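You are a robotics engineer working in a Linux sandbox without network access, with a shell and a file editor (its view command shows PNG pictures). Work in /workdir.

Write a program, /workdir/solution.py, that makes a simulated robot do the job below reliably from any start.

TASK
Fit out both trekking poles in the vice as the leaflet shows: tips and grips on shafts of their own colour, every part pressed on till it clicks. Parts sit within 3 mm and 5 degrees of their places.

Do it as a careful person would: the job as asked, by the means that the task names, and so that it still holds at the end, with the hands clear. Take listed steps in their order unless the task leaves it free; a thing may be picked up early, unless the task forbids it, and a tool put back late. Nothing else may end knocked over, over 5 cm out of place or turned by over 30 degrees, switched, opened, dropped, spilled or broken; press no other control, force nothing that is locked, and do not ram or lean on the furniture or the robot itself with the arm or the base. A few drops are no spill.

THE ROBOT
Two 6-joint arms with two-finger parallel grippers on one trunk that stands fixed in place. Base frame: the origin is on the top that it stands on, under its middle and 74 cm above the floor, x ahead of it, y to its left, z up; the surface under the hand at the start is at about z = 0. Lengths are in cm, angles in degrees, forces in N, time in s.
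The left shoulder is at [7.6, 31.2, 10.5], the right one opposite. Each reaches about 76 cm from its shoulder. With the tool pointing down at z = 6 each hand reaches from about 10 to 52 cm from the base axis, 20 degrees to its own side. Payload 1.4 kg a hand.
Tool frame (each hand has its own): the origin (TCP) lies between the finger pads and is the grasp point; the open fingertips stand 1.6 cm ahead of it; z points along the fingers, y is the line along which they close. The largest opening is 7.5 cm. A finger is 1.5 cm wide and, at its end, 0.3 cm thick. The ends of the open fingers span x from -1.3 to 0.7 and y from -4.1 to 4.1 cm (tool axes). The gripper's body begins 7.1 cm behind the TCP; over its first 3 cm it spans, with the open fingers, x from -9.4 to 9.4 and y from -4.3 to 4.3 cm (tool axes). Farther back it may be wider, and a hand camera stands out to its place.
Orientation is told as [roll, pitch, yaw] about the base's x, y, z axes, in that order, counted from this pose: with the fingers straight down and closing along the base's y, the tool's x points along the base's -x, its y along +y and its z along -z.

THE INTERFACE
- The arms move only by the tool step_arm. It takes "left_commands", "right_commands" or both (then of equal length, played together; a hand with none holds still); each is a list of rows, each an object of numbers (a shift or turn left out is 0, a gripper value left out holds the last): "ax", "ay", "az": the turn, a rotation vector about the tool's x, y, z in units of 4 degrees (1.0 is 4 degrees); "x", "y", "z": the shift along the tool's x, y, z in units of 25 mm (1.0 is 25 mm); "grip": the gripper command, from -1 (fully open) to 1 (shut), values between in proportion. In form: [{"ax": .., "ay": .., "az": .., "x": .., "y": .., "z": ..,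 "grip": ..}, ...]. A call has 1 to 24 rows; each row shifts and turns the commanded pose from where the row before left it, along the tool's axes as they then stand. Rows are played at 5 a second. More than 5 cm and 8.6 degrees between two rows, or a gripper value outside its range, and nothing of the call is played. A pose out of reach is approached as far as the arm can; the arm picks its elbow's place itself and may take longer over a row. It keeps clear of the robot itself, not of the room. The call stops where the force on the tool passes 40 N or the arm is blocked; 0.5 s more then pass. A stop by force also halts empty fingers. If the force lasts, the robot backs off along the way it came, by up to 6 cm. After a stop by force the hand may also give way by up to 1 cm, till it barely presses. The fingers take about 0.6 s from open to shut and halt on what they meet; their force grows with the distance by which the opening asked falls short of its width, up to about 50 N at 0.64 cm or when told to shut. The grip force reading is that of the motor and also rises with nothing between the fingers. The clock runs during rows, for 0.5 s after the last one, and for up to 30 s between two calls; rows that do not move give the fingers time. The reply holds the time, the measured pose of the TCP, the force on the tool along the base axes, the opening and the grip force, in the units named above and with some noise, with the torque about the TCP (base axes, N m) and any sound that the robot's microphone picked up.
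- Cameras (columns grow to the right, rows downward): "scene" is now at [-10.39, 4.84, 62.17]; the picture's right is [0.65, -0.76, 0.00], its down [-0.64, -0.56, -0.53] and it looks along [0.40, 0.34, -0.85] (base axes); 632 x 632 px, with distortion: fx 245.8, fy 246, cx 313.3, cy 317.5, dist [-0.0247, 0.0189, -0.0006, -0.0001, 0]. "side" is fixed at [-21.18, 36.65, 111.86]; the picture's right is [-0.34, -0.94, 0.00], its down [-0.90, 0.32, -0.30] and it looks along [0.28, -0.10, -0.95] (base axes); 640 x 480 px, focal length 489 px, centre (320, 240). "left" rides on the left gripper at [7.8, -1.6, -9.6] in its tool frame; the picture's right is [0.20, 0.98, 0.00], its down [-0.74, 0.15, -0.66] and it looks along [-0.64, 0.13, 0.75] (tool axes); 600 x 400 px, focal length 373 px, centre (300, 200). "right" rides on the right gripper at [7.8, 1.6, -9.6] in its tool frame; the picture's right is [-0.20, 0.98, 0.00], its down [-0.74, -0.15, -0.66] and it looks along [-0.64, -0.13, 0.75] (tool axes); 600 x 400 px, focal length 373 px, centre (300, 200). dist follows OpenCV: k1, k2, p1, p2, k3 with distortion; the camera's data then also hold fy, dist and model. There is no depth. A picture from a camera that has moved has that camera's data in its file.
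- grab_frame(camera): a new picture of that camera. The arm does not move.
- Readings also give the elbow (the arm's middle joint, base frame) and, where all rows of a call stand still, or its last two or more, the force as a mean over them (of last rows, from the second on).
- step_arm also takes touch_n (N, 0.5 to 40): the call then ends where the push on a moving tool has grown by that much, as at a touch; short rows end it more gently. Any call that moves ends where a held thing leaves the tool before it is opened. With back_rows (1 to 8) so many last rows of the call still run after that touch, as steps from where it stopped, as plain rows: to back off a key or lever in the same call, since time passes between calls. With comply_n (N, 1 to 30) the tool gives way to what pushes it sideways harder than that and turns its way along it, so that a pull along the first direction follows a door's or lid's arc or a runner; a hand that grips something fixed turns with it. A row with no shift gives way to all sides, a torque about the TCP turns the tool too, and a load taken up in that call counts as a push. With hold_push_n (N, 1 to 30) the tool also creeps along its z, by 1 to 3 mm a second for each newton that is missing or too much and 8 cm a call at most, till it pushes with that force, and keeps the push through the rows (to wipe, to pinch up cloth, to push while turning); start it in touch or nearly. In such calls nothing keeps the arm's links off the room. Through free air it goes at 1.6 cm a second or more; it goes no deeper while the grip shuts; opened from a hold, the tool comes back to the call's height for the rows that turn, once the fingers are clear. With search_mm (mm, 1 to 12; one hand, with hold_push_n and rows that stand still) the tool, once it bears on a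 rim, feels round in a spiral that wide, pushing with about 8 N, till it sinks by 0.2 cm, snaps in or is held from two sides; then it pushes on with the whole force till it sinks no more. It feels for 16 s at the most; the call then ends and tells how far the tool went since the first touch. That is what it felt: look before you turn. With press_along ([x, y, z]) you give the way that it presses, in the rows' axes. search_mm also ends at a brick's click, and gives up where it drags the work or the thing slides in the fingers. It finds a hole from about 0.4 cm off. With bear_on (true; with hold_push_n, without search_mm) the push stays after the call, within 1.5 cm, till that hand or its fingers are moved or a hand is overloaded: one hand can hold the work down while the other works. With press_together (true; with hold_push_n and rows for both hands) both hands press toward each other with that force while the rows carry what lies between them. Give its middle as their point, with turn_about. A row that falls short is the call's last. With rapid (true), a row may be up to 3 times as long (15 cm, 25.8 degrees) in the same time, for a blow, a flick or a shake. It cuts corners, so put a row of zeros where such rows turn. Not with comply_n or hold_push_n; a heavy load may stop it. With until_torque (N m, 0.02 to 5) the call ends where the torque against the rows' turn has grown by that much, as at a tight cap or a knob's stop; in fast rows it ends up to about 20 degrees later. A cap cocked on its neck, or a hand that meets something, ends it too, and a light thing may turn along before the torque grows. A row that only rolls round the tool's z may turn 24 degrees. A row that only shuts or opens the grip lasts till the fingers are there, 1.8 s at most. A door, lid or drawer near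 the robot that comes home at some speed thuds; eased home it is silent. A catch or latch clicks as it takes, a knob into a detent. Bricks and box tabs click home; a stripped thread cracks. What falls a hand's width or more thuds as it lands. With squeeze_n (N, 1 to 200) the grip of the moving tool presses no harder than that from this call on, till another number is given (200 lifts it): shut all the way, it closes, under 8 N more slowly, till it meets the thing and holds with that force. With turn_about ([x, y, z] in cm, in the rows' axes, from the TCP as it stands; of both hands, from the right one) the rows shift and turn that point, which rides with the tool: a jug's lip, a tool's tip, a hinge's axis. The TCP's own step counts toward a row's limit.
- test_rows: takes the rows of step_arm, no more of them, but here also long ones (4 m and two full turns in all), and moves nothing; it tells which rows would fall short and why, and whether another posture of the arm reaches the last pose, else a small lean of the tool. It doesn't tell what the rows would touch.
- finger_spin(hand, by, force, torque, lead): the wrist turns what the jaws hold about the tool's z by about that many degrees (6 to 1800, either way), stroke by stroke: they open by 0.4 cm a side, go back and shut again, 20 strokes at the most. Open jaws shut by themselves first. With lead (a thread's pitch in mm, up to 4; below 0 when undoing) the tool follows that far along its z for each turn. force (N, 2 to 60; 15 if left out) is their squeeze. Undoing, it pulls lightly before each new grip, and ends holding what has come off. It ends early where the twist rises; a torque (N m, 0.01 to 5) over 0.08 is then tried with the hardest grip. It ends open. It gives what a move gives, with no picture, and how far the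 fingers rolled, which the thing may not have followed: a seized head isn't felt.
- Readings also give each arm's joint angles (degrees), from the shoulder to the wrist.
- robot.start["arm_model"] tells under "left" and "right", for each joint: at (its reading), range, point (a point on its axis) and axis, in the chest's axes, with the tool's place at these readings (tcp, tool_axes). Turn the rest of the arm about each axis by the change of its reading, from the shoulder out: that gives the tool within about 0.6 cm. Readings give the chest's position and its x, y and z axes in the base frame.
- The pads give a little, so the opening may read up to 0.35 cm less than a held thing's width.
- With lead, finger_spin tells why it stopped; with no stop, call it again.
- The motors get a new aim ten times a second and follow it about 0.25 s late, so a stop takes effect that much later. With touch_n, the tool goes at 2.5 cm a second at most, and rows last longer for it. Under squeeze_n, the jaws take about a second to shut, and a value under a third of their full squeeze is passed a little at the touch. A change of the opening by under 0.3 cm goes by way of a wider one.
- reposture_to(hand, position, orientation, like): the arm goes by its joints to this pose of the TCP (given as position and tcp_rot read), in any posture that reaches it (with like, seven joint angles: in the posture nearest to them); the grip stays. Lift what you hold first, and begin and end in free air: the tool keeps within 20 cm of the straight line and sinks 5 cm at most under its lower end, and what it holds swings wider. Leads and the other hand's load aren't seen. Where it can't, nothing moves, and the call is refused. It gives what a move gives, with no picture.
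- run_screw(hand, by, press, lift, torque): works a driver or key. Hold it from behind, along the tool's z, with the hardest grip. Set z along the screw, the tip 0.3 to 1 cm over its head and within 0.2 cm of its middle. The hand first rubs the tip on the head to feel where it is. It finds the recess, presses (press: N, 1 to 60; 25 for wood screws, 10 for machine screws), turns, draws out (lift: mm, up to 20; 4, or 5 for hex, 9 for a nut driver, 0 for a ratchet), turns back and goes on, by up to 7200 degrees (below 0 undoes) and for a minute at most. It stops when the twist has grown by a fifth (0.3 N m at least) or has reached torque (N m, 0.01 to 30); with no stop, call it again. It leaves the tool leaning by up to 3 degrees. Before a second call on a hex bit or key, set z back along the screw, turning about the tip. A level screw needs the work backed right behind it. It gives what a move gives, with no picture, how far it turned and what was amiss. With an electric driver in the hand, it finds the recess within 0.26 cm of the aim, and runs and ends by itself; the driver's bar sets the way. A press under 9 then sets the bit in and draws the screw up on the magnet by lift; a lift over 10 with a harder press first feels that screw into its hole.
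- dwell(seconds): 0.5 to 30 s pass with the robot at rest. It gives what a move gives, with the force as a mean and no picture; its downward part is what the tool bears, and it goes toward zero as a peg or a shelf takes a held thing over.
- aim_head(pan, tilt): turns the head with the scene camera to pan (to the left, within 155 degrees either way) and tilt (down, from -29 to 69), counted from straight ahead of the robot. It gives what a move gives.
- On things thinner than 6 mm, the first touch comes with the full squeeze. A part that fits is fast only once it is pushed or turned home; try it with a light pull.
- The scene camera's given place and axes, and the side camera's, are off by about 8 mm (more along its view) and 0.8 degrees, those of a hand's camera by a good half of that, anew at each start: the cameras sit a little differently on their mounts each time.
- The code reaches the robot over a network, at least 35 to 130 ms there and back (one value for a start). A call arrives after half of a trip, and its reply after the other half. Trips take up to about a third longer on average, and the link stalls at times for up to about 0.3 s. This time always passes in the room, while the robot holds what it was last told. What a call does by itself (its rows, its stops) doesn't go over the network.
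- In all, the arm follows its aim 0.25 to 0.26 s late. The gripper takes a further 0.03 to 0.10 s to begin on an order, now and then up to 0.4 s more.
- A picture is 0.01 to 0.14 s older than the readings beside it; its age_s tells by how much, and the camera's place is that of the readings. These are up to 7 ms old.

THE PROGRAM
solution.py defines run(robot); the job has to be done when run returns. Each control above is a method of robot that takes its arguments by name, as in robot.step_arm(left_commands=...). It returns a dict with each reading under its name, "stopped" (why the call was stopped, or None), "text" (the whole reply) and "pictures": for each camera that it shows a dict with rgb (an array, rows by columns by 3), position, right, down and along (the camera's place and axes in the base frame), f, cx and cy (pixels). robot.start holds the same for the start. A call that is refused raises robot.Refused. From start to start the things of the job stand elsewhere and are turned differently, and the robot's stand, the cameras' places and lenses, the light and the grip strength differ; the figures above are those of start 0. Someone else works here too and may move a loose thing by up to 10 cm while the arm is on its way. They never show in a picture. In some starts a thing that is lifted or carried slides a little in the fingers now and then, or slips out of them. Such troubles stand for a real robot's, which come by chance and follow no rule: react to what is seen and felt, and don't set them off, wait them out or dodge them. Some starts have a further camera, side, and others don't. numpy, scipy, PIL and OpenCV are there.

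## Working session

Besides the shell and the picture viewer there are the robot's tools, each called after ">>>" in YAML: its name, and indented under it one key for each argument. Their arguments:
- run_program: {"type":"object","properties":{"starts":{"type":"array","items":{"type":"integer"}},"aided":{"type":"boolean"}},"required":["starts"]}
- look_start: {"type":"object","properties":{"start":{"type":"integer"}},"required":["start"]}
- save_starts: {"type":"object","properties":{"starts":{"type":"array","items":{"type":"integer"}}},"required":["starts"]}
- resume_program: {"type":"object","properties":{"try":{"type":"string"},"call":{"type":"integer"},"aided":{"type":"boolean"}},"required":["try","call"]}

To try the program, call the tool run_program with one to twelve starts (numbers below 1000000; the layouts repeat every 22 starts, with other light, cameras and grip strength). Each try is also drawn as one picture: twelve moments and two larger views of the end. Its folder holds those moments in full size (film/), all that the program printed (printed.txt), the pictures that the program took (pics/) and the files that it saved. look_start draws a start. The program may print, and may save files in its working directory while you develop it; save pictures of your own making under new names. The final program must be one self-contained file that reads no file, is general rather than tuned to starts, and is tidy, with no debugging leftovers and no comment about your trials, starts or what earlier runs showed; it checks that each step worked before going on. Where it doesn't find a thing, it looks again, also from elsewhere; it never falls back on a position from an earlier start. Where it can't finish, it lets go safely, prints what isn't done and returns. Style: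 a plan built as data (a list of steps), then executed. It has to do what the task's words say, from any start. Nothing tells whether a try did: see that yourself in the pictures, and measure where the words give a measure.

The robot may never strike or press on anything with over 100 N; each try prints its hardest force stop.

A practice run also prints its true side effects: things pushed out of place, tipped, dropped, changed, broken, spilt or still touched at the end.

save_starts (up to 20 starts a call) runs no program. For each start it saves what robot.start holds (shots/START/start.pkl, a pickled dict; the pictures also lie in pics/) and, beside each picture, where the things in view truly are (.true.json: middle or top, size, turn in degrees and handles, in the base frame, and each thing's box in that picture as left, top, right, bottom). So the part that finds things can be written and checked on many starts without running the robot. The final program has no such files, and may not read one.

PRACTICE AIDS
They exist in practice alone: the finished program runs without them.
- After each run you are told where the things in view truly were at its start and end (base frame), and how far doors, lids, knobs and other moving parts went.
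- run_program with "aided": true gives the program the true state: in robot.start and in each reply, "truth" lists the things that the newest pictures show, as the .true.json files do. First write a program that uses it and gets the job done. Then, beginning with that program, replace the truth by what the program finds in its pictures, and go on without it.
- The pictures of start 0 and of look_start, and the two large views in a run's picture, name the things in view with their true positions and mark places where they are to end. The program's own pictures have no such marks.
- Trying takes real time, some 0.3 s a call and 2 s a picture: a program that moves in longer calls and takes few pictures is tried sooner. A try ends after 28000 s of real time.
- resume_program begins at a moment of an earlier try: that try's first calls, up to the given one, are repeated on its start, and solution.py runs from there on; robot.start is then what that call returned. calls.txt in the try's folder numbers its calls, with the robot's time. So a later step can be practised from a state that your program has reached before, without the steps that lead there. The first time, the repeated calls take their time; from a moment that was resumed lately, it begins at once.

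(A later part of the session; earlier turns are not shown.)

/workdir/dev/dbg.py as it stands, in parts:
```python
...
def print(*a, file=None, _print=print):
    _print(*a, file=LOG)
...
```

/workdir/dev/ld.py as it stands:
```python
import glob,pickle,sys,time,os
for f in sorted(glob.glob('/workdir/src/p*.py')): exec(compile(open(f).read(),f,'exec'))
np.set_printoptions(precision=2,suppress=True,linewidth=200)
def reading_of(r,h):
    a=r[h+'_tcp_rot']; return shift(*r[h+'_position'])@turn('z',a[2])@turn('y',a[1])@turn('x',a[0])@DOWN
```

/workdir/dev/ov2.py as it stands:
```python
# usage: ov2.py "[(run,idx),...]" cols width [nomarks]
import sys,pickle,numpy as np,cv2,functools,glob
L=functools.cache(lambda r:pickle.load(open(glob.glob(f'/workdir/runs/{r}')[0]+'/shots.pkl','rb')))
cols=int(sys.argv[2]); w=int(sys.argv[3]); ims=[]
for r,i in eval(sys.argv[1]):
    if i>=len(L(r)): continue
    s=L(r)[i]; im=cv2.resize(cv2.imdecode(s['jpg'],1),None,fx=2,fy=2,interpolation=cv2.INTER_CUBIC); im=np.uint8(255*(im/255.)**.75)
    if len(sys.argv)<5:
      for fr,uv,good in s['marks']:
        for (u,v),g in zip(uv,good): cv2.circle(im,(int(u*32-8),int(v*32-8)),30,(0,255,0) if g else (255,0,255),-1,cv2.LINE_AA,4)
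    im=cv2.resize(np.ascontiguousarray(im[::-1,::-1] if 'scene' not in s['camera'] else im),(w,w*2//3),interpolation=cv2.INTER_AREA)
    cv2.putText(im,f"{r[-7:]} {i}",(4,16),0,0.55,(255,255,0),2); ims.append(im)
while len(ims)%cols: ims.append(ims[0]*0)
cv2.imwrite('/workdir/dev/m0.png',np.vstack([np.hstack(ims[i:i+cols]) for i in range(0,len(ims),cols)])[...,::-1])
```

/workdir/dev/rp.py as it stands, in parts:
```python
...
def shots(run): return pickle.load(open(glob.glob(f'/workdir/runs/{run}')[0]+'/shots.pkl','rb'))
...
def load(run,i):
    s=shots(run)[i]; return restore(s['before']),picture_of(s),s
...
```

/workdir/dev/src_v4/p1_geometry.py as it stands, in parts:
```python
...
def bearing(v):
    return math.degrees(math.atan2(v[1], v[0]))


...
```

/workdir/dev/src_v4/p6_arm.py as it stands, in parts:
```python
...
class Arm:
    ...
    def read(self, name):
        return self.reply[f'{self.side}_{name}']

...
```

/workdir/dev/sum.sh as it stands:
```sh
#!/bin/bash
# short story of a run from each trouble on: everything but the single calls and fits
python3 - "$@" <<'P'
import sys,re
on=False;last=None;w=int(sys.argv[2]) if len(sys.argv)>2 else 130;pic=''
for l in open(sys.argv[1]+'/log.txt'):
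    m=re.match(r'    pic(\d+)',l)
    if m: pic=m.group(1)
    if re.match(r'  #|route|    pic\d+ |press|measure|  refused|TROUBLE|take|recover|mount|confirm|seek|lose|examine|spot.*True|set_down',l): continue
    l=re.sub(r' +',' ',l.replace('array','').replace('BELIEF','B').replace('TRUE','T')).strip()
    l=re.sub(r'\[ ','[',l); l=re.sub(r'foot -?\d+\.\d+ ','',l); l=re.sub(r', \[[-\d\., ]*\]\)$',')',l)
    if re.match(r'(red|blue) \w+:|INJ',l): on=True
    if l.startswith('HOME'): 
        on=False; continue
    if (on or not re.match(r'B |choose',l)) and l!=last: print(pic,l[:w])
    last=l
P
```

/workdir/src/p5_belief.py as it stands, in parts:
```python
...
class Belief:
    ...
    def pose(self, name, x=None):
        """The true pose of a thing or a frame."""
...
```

```bash
cd /workdir; for s in 30 25; do echo == $s; dev/sum.sh runs/018_start$s 130 2>/dev/null | head -90; done
```

```text
== 30
 DROPS {'red tip': 0, 'blue basket': 0, 'red grip': 0, 'blue grip': 0, 'blue cap': 0}
11 INJECTED DROP at row 0
11 red tip: it has slipped out of the fingers
14 patches []
14 overview
15 patches [([15.56, 30.59, 3.2 ])]
17 patches [([17.05, 30.97, 3.2 ])]
19 patches [([16.95, 30.95, 3.2 ])]
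21 patches []
79 red tip: it is nowhere to be seen
79 red tip: there is no place to look from
79 Could not fit the red tip: there is no place to look from.
79 Not done: fit the red tip, fit the blue tip, fit the red basket, fit the blue basket, fit the red foot, fit the blue foot, fit the
79 real time 380.79943323135376
== 25
 DROPS {'red tip': 0, 'blue tip': 0, 'red basket': 0, 'blue basket': 0, 'red foot': 0, 'blue foot': 0, 'red grip': 0, 'blue grip': 
12 INJECTED DROP at row 0
12 red tip: it has slipped out of the fingers
14 B red tip [16.59 -3.16 10.8 ] tilt 13.5 T ([16.8, -3.7, 10.6], 14)
14 choose red tip right lean 5 hold 2.9 twist -70
24 B red tip [16.73 -3.35 13.61] tilt 13.2 T ([16.9, -3.6, 13.5], 14)
28 B red tip [15.74 -3.35 9.41] tilt 0.2 T ([16.0, -3.5, 9.4], 0)
29 choose blue tip right lean -0 hold 2.9 twist -56
34 B blue tip [10.9 -45.3 7.5] tilt 0.2 T ([10.8, -45.5, 7.5], 0)
34 blue tip: it has slipped out of the fingers
37 patches [([12.43, -50.03, 1. ])]
39 patches [([12.44, -49.98, 1. ])]
40 B blue tip [12.59 -51.55 1.85] tilt 97.0 T ([12.6, -51.8, 1.8], 96)
40 shove blue tip
41 blue tip: no hand could get at it
44 patches [([12.63, -50.59, 1. ])]
46 patches [([12.6 , -50.49, 1. ])]
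47 B blue tip [13.06 -52.09 1.86] tilt 97.4 T ([13.0, -52.3, 1.8], 97)
47 shove blue tip
48 MOVED right peg board [11.9 -48.3 -89. ] [10.6 -50.7 -90. ] call 167
48 blue tip: no hand could get at it
49 blue tip: the blue foot has been moved
51 patches [([8.24, -55.69, 1. ]), ([3.89, -48.85, 2.94])]
53 patches [([7.72, -54.65, 1. ]), ([4.54, -49.54, 2.95])]
54 B blue foot [8.04 -54.06 2.79] tilt 0.4 T ([8.0, -54.3, 2.8], 0)
57 patches [([10.39, -53.94, 1. ])]
59 patches [([10.38, -53.67, 1. ])]
60 B blue tip [10.95 -55.55 1.75] tilt 99.2 T ([11.0, -55.8, 1.7], 99)
60 shove blue tip
61 blue tip: no hand could get at it
64 patches [([11.27, -59.59, 0. ])]
66 patches [([11.56, -59.83, 0. ])]
67 B blue tip [11.33 -61.24 0.69] tilt 95.7 T ([11.0, -55.8, 1.7], 99)
67 choose blue tip right lean 95 hold 3.1 twist 2
71 B blue tip [11.15 -61.25 3.5 ] tilt 96.2 T ([11.0, -55.8, 1.7], 99)
73 B blue tip [32.81 -58.93 0.81] tilt 96.9 T ([11.0, -55.8, 1.7], 99)
73 blue tip: there is no place to look from
74 B blue tip [32.63 -58.92 0.81] tilt 96.4 T ([11.0, -55.8, 1.7], 99)
74 choose blue tip right lean -55 hold 5.9 twist 85
78 B blue tip [32.75 -58.86 3.75] tilt 96.2 T ([11.0, -55.8, 1.7], 99)
80 B blue tip [26.84 -4.8 0.9 ] tilt 96.8 T ([16.0, -3.5, 9.4], 0)
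81 B blue tip [26.98 -4.64 0.91] tilt 96.0 T ([16.0, -3.5, 9.4], 0)
81 choose blue tip right lean -55 hold 5.9 twist 28
85 B blue tip [26.95 -4.56 3.68] tilt 95.9 T ([16.0, -3.5, 9.4], 0)
87 B blue tip [26.83 -4.87 0.86] tilt 97.1 T ([16.0, -3.5, 9.4], 0)
88 B blue tip [26.89 -4.81 0.87] tilt 96.2 T ([16.0, -3.5, 9.4], 0)
88 choose blue tip right lean -60 hold 5.8 twist 27
92 B blue tip [26.79 -4.73 3.63] tilt 95.7 T ([16.0, -3.5, 9.4], 0)
94 B blue tip [26.79 -4.82 0.88] tilt 97.3 T ([16.0, -3.5, 9.4], 0)
95 B blue tip [26.87 -4.82 0.86] tilt 96.8 T ([16.0, -3.5, 9.4], 0)
95 choose blue tip right lean -60 hold 5.8 twist 27
99 B blue tip [26.76 -4.64 3.83] tilt 95.5 T ([16.0, -3.5, 9.4], 0)
101 B blue tip [26.8 -4.84 0.94] tilt 97.4 T ([16.0, -3.5, 9.4], 0)
102 B blue tip [26.86 -4.89 0.87] tilt 96.5 T ([16.0, -3.5, 9.4], 0)
102 choose blue tip right lean -50 hold 4.1 twist 28
106 B blue tip [26.9 -4.85 3.72] tilt 95.7 T ([16.0, -3.5, 9.4], 0)
108 B blue tip [29.77 -58.79 3.83] tilt 1.1 T ([11.0, -55.8, 1.7], 99)
109 B blue tip [29.55 -58.66 3.79] tilt 1.2 T ([11.0, -55.8, 1.7], 99)
109 choose blue tip right lean 35 hold 2.6 twist -0
113 B blue tip [29.7 -58.82 6.47] tilt 0.5 T ([11.0, -55.8, 1.7], 99)
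114 INJECTED DROP at row 0
114 blue tip: it has slipped out of the fingers
116 B blue tip [13.49 -21.72 9.87] tilt 39.7 T ([16.0, -3.5, 9.4], 0)
116 choose blue tip right lean -5 hold 3.0 twist -32
120 B blue tip [13.7 -21.53 12.77] tilt 40.3 T ([16.0, -3.5, 9.4], 0)
123 B blue tip [15.73 -21.22 9.41] tilt 0.5 T ([16.0, -3.5, 9.4], 0)
124 choose red basket left lean 0 hold 2.1 twist 91
129 B red basket [22.94 19.71 4.75] tilt 1.7 T ([23.1, 19.7, 1.8], 0)
130 INJECTED DROP at row 0
130 red basket: it has slipped out of the fingers
132 B red basket [15.6 -3.24 7.95] tilt 0.6 T ([23.1, 19.7, 1.8], 0)
132 choose red basket left lean 10 hold 2.0 twist 0
137 B red basket [15.55 -3.21 8.01] tilt 1.1 T ([23.1, 19.7, 1.8], 0)
137 B red basket [15.6 -3.16 7.87] tilt 1.1 T ([23.1, 19.7, 1.8], 0)
138 choose blue basket right lean -0 hold 2.1 twist 14
144 B blue basket [15. -53.62 4.73] tilt 0.8 T ([15.2, -53.7, 1.8], 0)
145 INJECTED DROP at row 0
145 blue basket: it has slipped out of the fingers
147 B blue basket [15.86 -21.47 8.05] tilt 2.1 T ([15.2, -53.7, 1.8], 0)
147 choose blue basket right lean -0 hold 2.1 twist -0
152 B blue basket [15.83 -21.41 8.08] tilt 1.4 T ([15.2, -53.7, 1.8], 0)
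152 B blue basket [15.84 -21.39 7.94] tilt 1.5 T ([15.2, -53.7, 1.8], 0)
153 choose red foot right lean 15 hold 3.1 twist -0
158 B red foot [16.31 19.1 5.91] tilt 0.9 T ([16.6, 18.9, 2.8], 0)
159 INJECTED DROP at row 0
159 red foot: it has slipped out of the fingers
161 B red foot [15.79 -3.26 12.54] tilt 0.4 T ([16.6, 18.9, 2.8], 0)
161 choose red foot right lean 5 hold 3.2 twist -0
168 B red foot [15.75 -3.33 12.54] tilt 1.4 T ([16.6, 18.9, 2.8], 0)
168 B red foot [15.71 -3.23 12.46] tilt 1.4 T ([16.6, 18.9, 2.8], 0)
```

```bash
cd /workdir; for s in 44 49; do echo == $s; dev/sum.sh runs/018_start$s 130 2>/dev/null | grep -v "patches \[\]" | head -130; done
```

```text
== 44
 DROPS {'red tip': 0, 'blue basket': 0, 'red foot': 0, 'blue foot': 0, 'blue grip': 0, 'red cap': 0}
11 INJECTED DROP at row 0
11 red tip: it has slipped out of the fingers
13 B red tip [16.34 36.31 10.54] tilt 9.1 T ([16.5, 36.4, 10.6], 9)
13 choose red tip left lean 5 hold 2.9 twist -2
17 B red tip [16.09 36.2 10.63] tilt 8.3 T ([16.5, 36.3, 10.6], 8)
17 holds_fast red tip
17 red tip: it did not click
19 B red tip [15.7 36.36 9.43] tilt 0.2 T ([16.0, 36.5, 9.4], 1)
20 choose blue tip left lean -0 hold 2.9 twist -63
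21 choose blue tip left lean -0 hold 2.9 twist -42
26 B blue tip [16.65 -1.83 7.38] tilt 0.3 T ([17.3, -1.7, 7.4], 0)
28 B blue tip [15.51 18.36 9.31] tilt 0.3 T ([16.0, 18.5, 9.4], 0)
29 choose red basket left lean -0 hold 2.1 twist -35
34 B red basket [14.85 56.87 4.71] tilt 1.3 T ([15.1, 56.9, 4.6], 0)
39 B red basket [15.77 36.36 7.85] tilt 0.5 T ([16.0, 36.5, 7.8], 1)
40 choose blue basket left lean -0 hold 2.1 twist 28
41 choose blue basket left lean 0 hold 2.1 twist 28
45 B blue basket [23.7 -5.81 4.74] tilt 1.2 T ([24.4, -5.6, 4.7], 0)
46 INJECTED DROP at row 0
46 blue basket: it has slipped out of the fingers
48 B blue basket [15.5 18.46 8.03] tilt 1.9 T ([16.0, 18.5, 7.9], 0)
48 choose blue basket left lean 0 hold 2.1 twist 0
52 B blue basket [15.45 18.41 8.02] tilt 1.5 T ([16.0, 18.5, 7.9], 1)
52 B blue basket [15.45 18.49 7.83] tilt 1.7 T ([16.0, 18.5, 7.8], 1)
53 choose red foot left lean 20 hold 3.1 twist -21
58 B red foot [8.75 58.68 5.7 ] tilt 0.6 T ([8.8, 58.5, 5.7], 0)
59 INJECTED DROP at row 0
59 red foot: it has slipped out of the fingers
61 B red foot [15.44 36.09 13.61] tilt 19.1 T ([15.8, 36.2, 13.5], 17)
61 choose red foot left lean 15 hold 3.1 twist 17
65 B red foot [15.57 36.15 13.51] tilt 17.8 T ([15.9, 36.2, 13.5], 17)
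65 B red foot [15.77 36.49 12.3 ] tilt 0.5 T ([16.1, 36.5, 12.4], 1)
66 choose blue foot left lean 15 hold 3.1 twist 14
67 choose blue foot left lean 10 hold 3.1 twist 14
71 B blue foot [17.67 -8.12 5.85] tilt 0.7 T ([18.4, -7.9, 5.9], 0)
72 INJECTED DROP at row 0
72 blue foot: it has slipped out of the fingers
74 B blue foot [15.41 18.36 12.52] tilt 1.2 T ([15.9, 18.6, 12.5], 1)
74 choose blue foot left lean 10 hold 3.1 twist 0
78 B blue foot [15.49 18.41 12.53] tilt 1.6 T ([16.0, 18.6, 12.5], 1)
78 B blue foot [15.52 18.44 12.37] tilt 1.4 T ([16.0, 18.6, 12.4], 1)
79 choose red grip left lean 15 hold 6.6 twist -0
84 B red grip [14.21 50.72 9.92] tilt 0.8 T ([14.5, 50.7, 9.9], 1)
87 B red grip [15.54 27.38 10.37] tilt 0.1 T ([16.0, 27.5, 10.5], 0)
88 choose blue grip left lean 0 hold 6.7 twist 0
94 B blue grip [22.67 0.24 9.79] tilt 0.2 T ([23.4, 0.4, 9.7], 0)
95 INJECTED DROP at row 0
95 blue grip: it has slipped out of the fingers
97 B blue grip [15.37 9.37 10.62] tilt 0.4 T ([16.0, 9.5, 10.6], 0)
97 choose blue grip left lean 0 hold 6.7 twist 0
101 B blue grip [15.33 9.34 10.62] tilt 0.4 T ([16.0, 9.5, 10.6], 0)
101 B blue grip [15.38 9.41 10.44] tilt 0.4 T ([16.0, 9.5, 10.5], 0)
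102 choose red cap left lean 35 hold 1.8 twist -0
107 B red cap [3.06 56.47 4.92] tilt 0.4 T ([3.3, 56.4, 4.9], 0)
108 INJECTED DROP at row 0
108 red cap: it has slipped out of the fingers
110 B red cap [15.55 27.38 16.69] tilt 1.8 T ([16.0, 27.5, 16.6], 0)
110 choose red cap left lean 40 hold 1.8 twist 0
114 B red cap [15.58 27.4 16.68] tilt 1.0 T ([16.0, 27.5, 16.6], 0)
114 B red cap [15.56 27.43 16.49] tilt 1.6 T ([16.0, 27.5, 16.5], 0)
115 choose blue cap left lean 10 hold 2.0 twist 0
121 B blue cap [11.83 -6.15 4.86] tilt 0.8 T ([12.6, -6.0, 4.8], 0)
126 B blue cap [15.42 9.43 16.5 ] tilt 0.3 T ([16.0, 9.5, 16.5], 0)
127 Both poles are fitted out.
127 real time 955.1091644763947
== 49
 DROPS {'blue tip': 0, 'red basket': 0, 'blue basket': 0, 'red foot': 0, 'blue foot': 0, 'red grip': 0, 'red cap': 0, 'blue cap': 0
20 INJECTED DROP at row 0
20 blue tip: it has slipped out of the fingers
22 B blue tip [14.43 -22.45 9.91] tilt 40.6 T ([13.8, -22.3, 9.8], 41)
22 choose blue tip right lean -10 hold 3.0 twist -17
26 B blue tip [14.64 -22.33 12.7 ] tilt 40.8 T ([13.8, -22.3, 12.7], 41)
29 B blue tip [16.63 -21.7 9.46] tilt 0.1 T ([16.0, -21.5, 9.5], 1)
30 choose red basket right lean 5 hold 2.1 twist -28
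35 B red basket [29.5 8.02 4.93] tilt 1.3 T ([29.0, 8.0, 4.9], 0)
36 INJECTED DROP at row 0
36 red basket: it has slipped out of the fingers
38 B red basket [16.56 -3.58 7.94] tilt 0.9 T ([16.0, -3.5, 8.0], 1)
38 choose red basket right lean 5 hold 2.1 twist -0
42 B red basket [16.49 -3.54 7.93] tilt 1.0 T ([16.0, -3.5, 7.9], 1)
42 B red basket [16.48 -3.6 7.84] tilt 1.1 T ([16.0, -3.5, 7.8], 1)
43 choose blue basket right lean 0 hold 2.1 twist 14
44 choose blue basket right lean -0 hold 2.1 twist 14
49 B blue basket [19.4 -54.51 4.72] tilt 1.0 T ([18.6, -54.3, 4.7], 1)
50 INJECTED DROP at row 0
50 blue basket: it has slipped out of the fingers
52 B blue basket [16.6 -21.74 7.95] tilt 1.8 T ([16.0, -21.5, 7.9], 1)
52 choose blue basket right lean 15 hold 2.0 twist -21
56 B blue basket [16.69 -21.69 7.95] tilt 0.7 T ([16.0, -21.5, 7.9], 0)
56 blue basket: the arm was stopped: stopped in row 4 (right hand): the force on the tool passed its limit at 40 N (the readings are 
56 blue basket: the arm was stopped: stopped in row 4 (right hand): the force on the tool passed its limit at 41 N (the readings are 
56 blue basket: the arm was stopped: stopped in row 4 (right hand): the force on the tool passed its limit at 42 N (the readings are 
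56 blue basket: the arm was stopped: stopped in row 4 (right hand): the force on the tool passed its limit at 41 N (the readings are 
56 holds_fast blue basket
56 blue basket: it did not click
60 B blue basket [16.73 -21.73 7.72] tilt 0.4 T ([16.0, -21.5, 7.8], 1)
61 choose red foot right lean 10 hold 3.1 twist -21
66 B red foot [23.95 11.33 5.76] tilt 0.6 T ([23.4, 11.4, 5.8], 0)
67 INJECTED DROP at row 0
67 red foot: it has slipped out of the fingers
69 B red foot [16.52 -3.52 12.58] tilt 1.0 T ([16.0, -3.5, 12.6], 1)
69 choose red foot right lean 10 hold 3.1 twist -0
73 B red foot [16.57 -3.57 12.59] tilt 1.2 T ([16.0, -3.5, 12.6], 1)
73 B red foot [16.58 -3.68 12.47] tilt 1.2 T ([16.0, -3.4, 12.4], 1)
74 choose blue foot right lean 15 hold 3.1 twist 7
76 blue foot: the blue foot has been moved
79 patches [([7.88, -51.42, 2.96])]
81 patches [([22.6 , -55.51, 1. ])]
81 overview
82 patches [([14.44, -11.15, 3.2 ]), ([18.14, 11.19, 2.89]), ([14.45, -25.83, 3.2 ])]
84 patches [([17.03, 8.65, 2.85])]
92 patches [([16.65, 1.69, 1.5 ]), ([16.73, 11.37, 2.9 ])]
94 patches [([16.91, 11.55, 2.93]), ([18.05, 1.78, 1.46])]
96 patches [([16.31, 1.83, 1.43]), ([21.58, -10.78, 3.2 ])]
97 B blue foot [16.01 2. 2.5 ] tilt 83.3 T ([16.0, -3.4, 12.4], 1)
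97 shove blue foot
98 blue foot: no hand could get at it
101 patches [([16.68, 1.37, 0.92]), ([20.26, -8.3 , 3.2 ]), ([16.95, 11.06, 2.93])]
103 patches [([16.42, 1.51, 1.27]), ([21.48, -10.31, 3.2 ])]
105 patches [([15.03, 1.98, 3.01])]
106 B blue foot [15.75 3.34 3.99] tilt 92.8 T ([16.0, -3.4, 12.4], 1)
106 choose blue foot left lean -115 hold 2.1 twist -110
107 blue foot: it is not where it should be
110 patches [([16.21, 1.74, 1.44]), ([16.78, 11.62, 2.94]), ([21.32, -10.28, 3.2 ])]
112 patches [([17.74, 1.74, 1.45]), ([16.83, 11.65, 2.93])]
116 overview
117 patches [([14.36, -10.75, 3.2 ]), ([18.17, 11.14, 2.86])]
119 patches [([16.97, 8.66, 2.85])]
121 patches [([16.85, 1.69, 1.5 ]), ([16.72, 11.39, 2.91])]
123 patches [([17.08, 11.55, 2.97]), ([18. , 1.77, 1.46])]
125 patches [([15.92, 1.83, 1.66]), ([21.67, -10.76, 3.2 ])]
126 B blue foot [15.96 2.28 2.65] tilt 92.0 T ([16.0, -3.4, 12.4], 1)
126 shove blue foot
127 blue foot: no hand could get at it
130 patches [([16.32, 1.64, 1.48]), ([20.9 , -9.92, 3.2 ]), ([16.8 , 11.57, 2.93])]
132 patches [([20.45, -21.68, 3.2 ])]
134 patches [([17.45, 1.73, 1.44]), ([16.75, 11.44, 2.93])]
136 patches [([14.69, 1.61, 3.2 ])]
136 overview
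137 patches [([14.32, -10.11, 3.2 ]), ([18.1 , 11.08, 2.87])]
139 patches [([13.8 , -5.07, 3.2 ]), ([16.69, 8.32, 2.78])]
141 patches [([13.69, -13.46, 2.48]), ([16.71, 8.32, 2.9 ]), ([13.62, -6.09, 2.48])]
143 patches [([16.34, 1.63, 1.51]), ([16.65, 11.3 , 2.91])]
147 patches [([17.01, 11.52, 2.97]), ([17.95, 1.74, 1.46])]
149 patches [([17.47, 1.76, 1.45]), ([16.78, 11.47, 2.93])]
151 patches [([16.21, 1.79, 1.43]), ([21.48, -10.77, 3.2 ])]
153 B blue foot [15.75 1.98 2.46] tilt 83.1 T ([16.0, -3.4, 12.4], 1)
153 shove blue foot
154 blue foot: no hand could get at it
157 patches [([16.28, 1.64, 1.49]), ([20.9 , -9.74, 3.2 ]), ([16.77, 11.53, 2.93])]
159 patches [([20.25, -21.86, 3.2 ])]
161 patches [([17.46, 1.74, 1.45]), ([16.76, 11.44, 2.93])]
163 patches [([14.68, 1.48, 3.2 ])]
164 B blue foot [15.79 3.56 4.16] tilt 93.3 T ([16.0, -3.4, 12.4], 1)
164 choose blue foot right lean -100 hold 2.4 twist 100
165 blue foot: it is not where it should be
168 overview
169 patches [([14.36, -10.78, 3.2 ]), ([17.99, 11.1 , 2.89]), ([14.4 , -25.94, 3.2 ])]
171 patches [([17. , 8.68, 2.86])]
173 patches [([16.81, 1.67, 1.5 ]), ([16.67, 11.36, 2.91])]
175 patches [([16.85, 11.53, 2.94]), ([17.85, 1.74, 1.21])]
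177 patches [([16.79, 11.47, 2.94]), ([17.61, 1.78, 1.69])]
179 patches [([16.2 , 1.82, 1.42])]
180 B blue foot [15.83 2.02 2.45] tilt 95.9 T ([16.0, -3.4, 12.4], 1)
180 shove blue foot
181 blue foot: no hand could get at it
183 patches [([16.34, 1.71, 1.2 ]), ([21.17, -9.94, 3.2 ]), ([16.81, 11.52, 2.95]), ([13.78, -15.32, 2.78])]
189 overview
190 patches [([14.32, -10.57, 3.2 ]), ([18.13, 11.09, 2.86]), ([14.43, -25.96, 3.2 ])]
192 patches [([16.92, 8.64, 2.86])]
194 patches [([16.79, 1.64, 1.5 ]), ([16.66, 11.34, 2.91])]
196 patches [([16.82, 11.7 , 2.93]), ([17.72, 1.72, 1.46])]
198 patches [([17.6 , 1.78, 1.68]), ([16.77, 11.49, 2.93])]
200 patches [([15.96, 1.78, 1.43]), ([21.63, -10.79, 3.2 ])]
201 B blue foot [15.9 1.94 2.43] tilt 84.0 T ([16.0, -3.4, 12.4], 1)
201 shove blue foot
202 blue foot: no hand could get at it
205 patches [([16.4 , 1.62, 1.22]), ([20.92, -9.75, 3.2 ]), ([16.77, 11.51, 2.93])]
211 patches [([17.32, 1.74, 1.69]), ([16.72, 11.42, 2.93])]
211 overview
212 patches [([14.29, -10.59, 3.2 ]), ([18.06, 11.08, 2.86])]
214 patches [([16.87, 8.61, 2.86])]
216 patches [([16.76, 1.63, 1.5 ]), ([16.62, 11.32, 2.91])]
218 patches [([16.78, 11.48, 2.94]), ([18.03, 1.71, 1.21])]
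220 patches [([16.06, 1.78, 1.66])]
221 B blue foot [15.89 2.17 2.61] tilt 86.0 T ([16.0, -3.4, 12.4], 1)
221 shove blue foot
222 blue foot: no hand could get at it
225 patches [([16.35, 1.61, 1.22]), ([20.86, -9.73, 3.2 ]), ([16.71, 11.54, 2.93])]
227 patches [([20.22, -21.7 , 3.2 ])]
231 patches [([17.32, 1.73, 1.68]), ([16.71, 11.43, 2.93])]
231 overview
232 patches [([14.29, -10.6 , 3.2 ]), ([18.04, 11.07, 2.86])]
234 patches [([16.87, 8.45, 2.79])]
236 patches [([16.77, 1.6 , 1.51]), ([16.64, 11.27, 2.91])]
238 patches [([16.77, 11.67, 2.93]), ([17.91, 1.69, 1.46])]
```

```bash
cd /workdir; export OMP_NUM_THREADS=1; python3 dev/ov2.py "[('018_start49',i) for i in (75,76,79,81,86,88)]" 3 520 nomarks; awk '/pic74 /,/pic92 /' runs/018_start49/log.txt | grep -v "route\|  #\|n=0" | cut -c1-150 | head -70; dev/sum.sh runs/018_start25 130 2>/dev/null | tail -n +91 | head -70
```

```text
    pic74 vice  [ 0.06 -0.05 -0.1   0.07  0.02  0.01] ok 0.93 n=244 
take blue foot
choose blue foot right lean 15 hold 3.1 twist 7
measure blue 17
    pic75 blue  [-0.1  -0.01  0.02  0.07 -0.06  0.05] ok 1.00 n=290 
choose blue foot right lean 15 hold 3.1 twist 7
    pic76 blue  [-0.05  0.13  0.03  0.02 -0.06 -0.08] ok 0.61 n=261 {'blue foot': 0.0}
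lose blue foot
TROUBLE in take the blue foot has been moved
TROUBLE in take the blue foot has been moved
blue foot: the blue foot has been moved
recover blue foot
take blue foot
measure blue 17
    pic77 blue  [-0.11  0.03  0.01  0.07 -0.05 -0.15] ok 0.97 n=254 
seek blue foot
examine blue foot 17
    pic78 blue  [ 0.16 -0.07  0.01 -0.04 -0.14  0.19] ok 0.97 n=266 
    pic79 evidence
patches [array([  7.88, -51.42,   2.96])]
examine blue foot 11.956662963477122
    pic80 blue  [ 0.03 -0.11 -0.   -0.08 -0.03 -0.02] ok 0.96 n=223 
    pic81 evidence
patches [array([ 22.6 , -55.51,   1.  ])]
overview
    pic82 evidence
patches [array([ 14.44, -11.15,   3.2 ]), array([18.14, 11.19,  2.89]), array([ 14.45, -25.83,   3.2 ])]
examine blue foot 17
    pic83 vice  [ 0.01  0.12 -0.09 -0.07  0.1  -0.43] ok 0.97 n=373 
    pic83 red   [ 0.02  0.05 -0.    0.08 -0.04 -0.23] ok 0.99 n=176 
    pic84 evidence
patches [array([17.03,  8.65,  2.85])]
examine blue foot 11.852242722825519
measure vice 20
    pic85 vice  [ 0.41 -0.22  0.   -0.49 -1.06 -2.22] ok 0.96 n=296 
    pic86 left  [ 0.53  0.12  0.15 -0.14  0.04  0.07] ok 0.98 n=102 
    pic87 left  [ 0.45  0.13  0.25 -0.19  0.09  0.08] ok 0.90 n=92 
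measure vice 13
    pic88 vice  [-0.08 -0.03 -0.02 -0.   -0.07 -0.27] ok 0.89 n=368 {'red basket': 0.4}
    pic89 left  [ 0.45  0.13  0.25 -0.2   0.08  0.09] ok 0.92 n=102 
    pic90 left  [ 0.44  0.13  0.25 -0.19  0.13  0.09] ok 0.92 n=96 
    pic91 vice  [-0.09 -0.01 -0.04 -0.06  0.11 -0.04] FAILED 0.95 n=64 
    pic91 red   [-0.07  0.02  0.04 -0.01  0.03  0.15] ok 0.88 n=191 
    pic92 evidence
174 patches [([8.52, -61.28, 0. ]), ([3.94, -49.04, 2.96])]
176 patches [([8.48, -62.02, 0. ])]
178 patches [([4.24, -49.73, 2.97]), ([8.74, -60.78, 0. ])]
179 B blue foot [8.37 -59.24 1.92] tilt 177.7 T ([8.0, -54.3, 2.8], 0)
179 choose blue foot right lean -135 hold 1.9 twist -63
185 MOVED right peg board [10.6 -50.7 -90. ] [10.7 -50.3 -90. ] call 732
186 B blue foot [8.34 -58.54 4.28] tilt 176.9 T ([8.6, -58.4, 4.2], 176)
188 B blue foot [29.46 -61.82 3.5 ] tilt 81.9 T ([29.3, -61.4, 1.2], 83)
192 patches [([29.56, -61.33, 0. ])]
194 patches [([29.56, -61.08, 0. ]), ([14.25, -85.54, 0. ])]
195 B blue foot [29.06 -61.17 1.17] tilt 82.6 T ([29.3, -61.4, 1.2], 83)
195 choose blue foot right lean -45 hold 3.7 twist -90
200 B blue foot [29.19 -61.37 4.12] tilt 82.8 T ([29.3, -61.4, 4.1], 83)
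202 B blue foot [32.52 -58.8 1.91] tilt 0.8 T ([32.4, -59.0, 1.8], 0)
203 B blue foot [32.22 -58.75 1.9 ] tilt 0.8 T ([32.4, -59.0, 1.8], 0)
203 choose blue foot right lean 15 hold 3.1 twist -0
209 B blue foot [32.32 -59.05 4.56] tilt 1.1 T ([32.5, -59.2, 4.5], 0)
209 MOVED leaflet [39.8 -29. -107. ] [41.5 -8.1 -112. ] call 810
210 INJECTED DROP at row 0
210 blue foot: it has slipped out of the fingers
212 B blue foot [15.87 -21.38 12.45] tilt 1.5 T ([16.1, -21.6, 12.5], 2)
212 choose blue foot right lean 15 hold 3.1 twist -7
217 B blue foot [15.89 -21.42 12.5 ] tilt 1.6 T ([16.2, -21.6, 12.5], 2)
217 B blue foot [15.9 -21.44 12.4 ] tilt 1.8 T ([16.1, -21.6, 12.4], 2)
218 choose red grip right lean 20 hold 6.6 twist -0
224 B red grip [24.4 13.98 10.18] tilt 0.8 T ([24.7, 13.8, 10.2], 1)
225 INJECTED DROP at row 0
225 red grip: it has slipped out of the fingers
227 B red grip [15.13 -12.84 12.16] tilt 7.3 T ([15.5, -13.0, 12.3], 8)
227 choose red grip right lean 5 hold 6.7 twist 0
232 B red grip [15.18 -12.85 12.27] tilt 7.8 T ([15.5, -13.0, 12.3], 8)
232 B red grip [15.73 -12.29 10.44] tilt 0.2 T ([16.0, -12.5, 10.5], 0)
233 choose blue grip right lean 10 hold 6.6 twist 0
238 B blue grip [15.95 -46.67 9.14] tilt 2.1 T ([16.2, -47.1, 9.0], 1)
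240 B blue grip [32.58 -58.9 5.98] tilt 0.1 T ([32.8, -59.2, 6.0], 0)
241 B blue grip [32.62 -58.9 5.96] tilt 0.2 T ([32.8, -59.2, 6.0], 0)
241 choose blue grip right lean 10 hold 6.6 twist -0
247 B blue grip [32.59 -58.98 8.88] tilt 0.3 T ([32.8, -59.2, 8.9], 0)
248 INJECTED DROP at row 0
248 blue grip: it has slipped out of the fingers
250 B blue grip [15.78 -30.32 10.53] tilt 0.3 T ([16.0, -30.5, 10.6], 0)
250 choose blue grip right lean 15 hold 6.6 twist -28
254 B blue grip [15.84 -30.26 10.5 ] tilt 0.8 T ([16.0, -30.5, 10.6], 0)
254 B blue grip [15.68 -30.29 10.31] tilt 0.4 T ([16.0, -30.5, 10.5], 0)
255 choose red cap right lean 15 hold 2.0 twist 14
256 choose red cap right lean 15 hold 2.0 twist -0
261 B red cap [11.82 15.15 4.77] tilt 0.6 T ([12.2, 14.9, 4.7], 0)
262 INJECTED DROP at row 0
262 red cap: it has slipped out of the fingers
264 B red cap [15.82 -12.27 16.69] tilt 1.0 T ([16.0, -12.5, 16.6], 0)
264 choose red cap right lean 15 hold 2.0 twist -0
269 B red cap [15.62 -12.37 16.71] tilt 3.1 T ([16.0, -12.5, 16.6], 0)
269 B red cap [15.67 -12.4 16.55] tilt 3.5 T ([16.0, -12.5, 16.5], 0)
270 choose blue cap right lean 35 hold 1.8 twist -28
275 B blue cap [3.69 -49.86 5.1 ] tilt 1.4 T ([4.0, -50.0, 5.1], 0)
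276 INJECTED DROP at row 0
276 blue cap: it has slipped out of the fingers
278 B blue cap [15.78 -30.29 16.66] tilt 2.9 T ([16.0, -30.5, 16.6], 0)
278 choose blue cap right lean 40 hold 1.7 twist 0
282 B blue cap [15.83 -30.16 16.58] tilt 4.1 T ([16.1, -30.5, 16.6], 0)
282 B blue cap [15.69 -30.11 16.41] tilt 4.8 T ([16.0, -30.5, 16.5], 0)
283 Both poles are fitted out.
283 real time 1825.6580264568329
```

View /workdir/dev/m0.png

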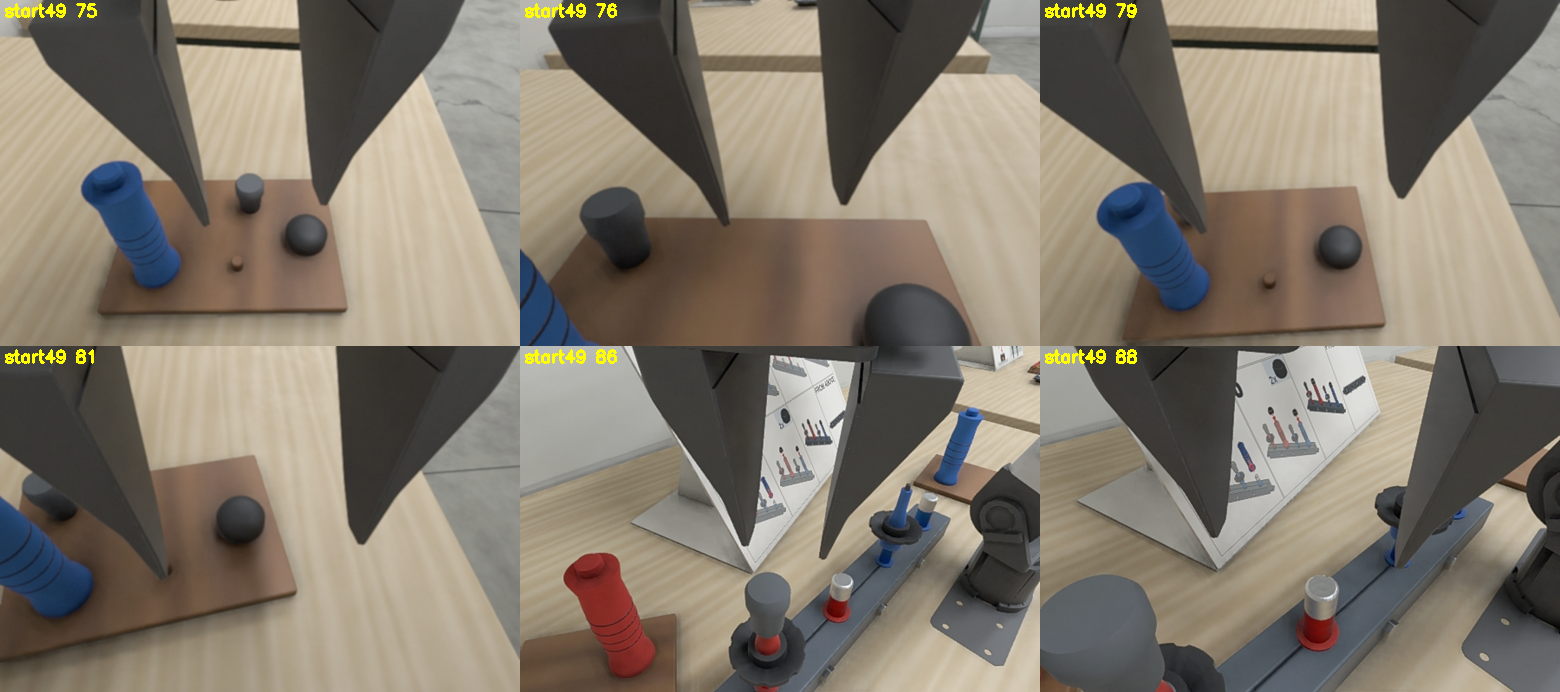

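```bash
cd /workdir; export OMP_NUM_THREADS=1; grep -B12 -A8 "MOVED leaflet" runs/018_start25/log.txt | cut -c1-170; python3 dev/ov2.py "[('018_start25',i) for i in (168,187,208,210,213,283-1)]" 3 520 nomarks; cp dev/m0.png dev/m1.png; python3 - <<'P'
exec(open('/workdir/dev/rp.py').read())
B,pic,s=load('018_start25',209); print(B.pose('leaflet')[:2,3], bearing(B.pose('leaflet')[:3,0]))
for i,s in enumerate(shots('018_start25')):
    t=[t for t in s['truth'] or () if 'leaflet' in t['name']]
    if t and i in (1,100,168,187,200,208,209,210,213,282): print(i,t)
P
```

```text
  #802 t=1302 R 1 rows {'touch_n': 15}  [ 32.28 -59.24   4.33] F [-0.9  1.1 -0.4] w 4.31 0.1 
    pic207 part  [-0.03 -0.01  0.01  0.07  0.    0.06] ok 1.00 n=94 
  #804 t=1304 R 2 rows {'touch_n': 15}  [ 32.22 -59.2    3.36] F [-0.2 -1.3  1. ] w 4.31 0.1 
    pic208 part  [-0.08 -0.05  0.03  0.   -0.04 -0.09] ok 1.00 n=95 
  #806 t=1305 R 1 rows  grip 1.00 [ 32.2  -59.23   3.32] F [-1.3  0.4  0.9] w 2.44 52.5 
  #807 t=1307 R 6 rows   [ 32.33 -59.33   6.09] F [ 0.5  0.4 -2.2] w 2.44 53.2 
    pic209 part  [-0.03 -0.   -0.    0.14 -0.07  0.  ] ok 1.00 n=65 
    pic209 shading -0.39
    BELIEF blue foot [ 32.32 -59.05   4.56] foot 2.75 tilt 1.1 TRUE ([32.5, -59.2, 4.5], 0, [2.7, 6.3])
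route [ 6.1 19.  19.  17.7]
mount blue foot
route [ 6.1 19.  19.  17.7]
MOVED leaflet [  39.8  -29.  -107. ] [  41.5   -8.1 -112. ] call 810
  #810 t=1312 R 14 rows   [ 18.03 -43.31  19.08] F [-0.1 -0.7 -0.4] w 2.44 53.0 
  #811 t=1317 R 21 rows   [ 17.1  -19.86  18.95] F [-0.7  0.7 -1.8] w 2.44 53.0 
  #812 t=1318 R 4 rows   [ 15.33 -21.59  17.63] F [1.5 0.4 1.4] w 2.44 52.8 
    pic210 part  [ 0.01 -0.   -0.01  0.13 -0.13 -0.  ] ok 1.00 n=65 
    pic210 shading -0.40
    pic210 vice  [-0.09  0.1  -0.05 -0.07  0.18 -0.17] ok 0.87 n=421 {'blue tip': 0.4}
INJECTED DROP at row 0
  #814 t=1320 R 3 rows  grip -0.05 [ 15.18 -21.8   16.74] F [-0.1  0.   0.6] w 3.9 0.1 {'stopped': 'the held thing left the tool (injected)'}
[ 39.5 -27. ] -15.999999994409412
1 [{'name': 'leaflet', 'centre': [39.8, -29.0, 13.3], 'size': [42.0, 19.3, 26.5], 'yaw': -107.0, 'tilt': 0, 'foot_top_z': [0.0, 26.5]}]
100 [{'name': 'leaflet', 'centre': [39.8, -29.0, 13.3], 'size': [42.0, 19.3, 26.5], 'yaw': -107.0, 'tilt': 0, 'foot_top_z': [0.0, 26.5]}]
168 [{'name': 'leaflet', 'centre': [39.8, -29.0, 13.3], 'size': [42.0, 19.3, 26.5], 'yaw': -107.0, 'tilt': 0, 'foot_top_z': [0.0, 26.5]}]
210 [{'name': 'leaflet', 'centre': [41.5, -8.1, 13.3], 'size': [42.0, 19.3, 26.5], 'yaw': -112.0, 'tilt': 0, 'foot_top_z': [0.0, 26.5]}]
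213 [{'name': 'leaflet', 'centre': [41.5, -8.1, 13.3], 'size': [42.0, 19.3, 26.5], 'yaw': -112.0, 'tilt': 0, 'foot_top_z': [0.0, 26.5]}]
282 [{'name': 'leaflet', 'centre': [41.5, -8.1, 13.3], 'size': [42.0, 19.3, 26.5], 'yaw': -112.0, 'tilt': 0, 'foot_top_z': [0.0, 26.5]}]
```

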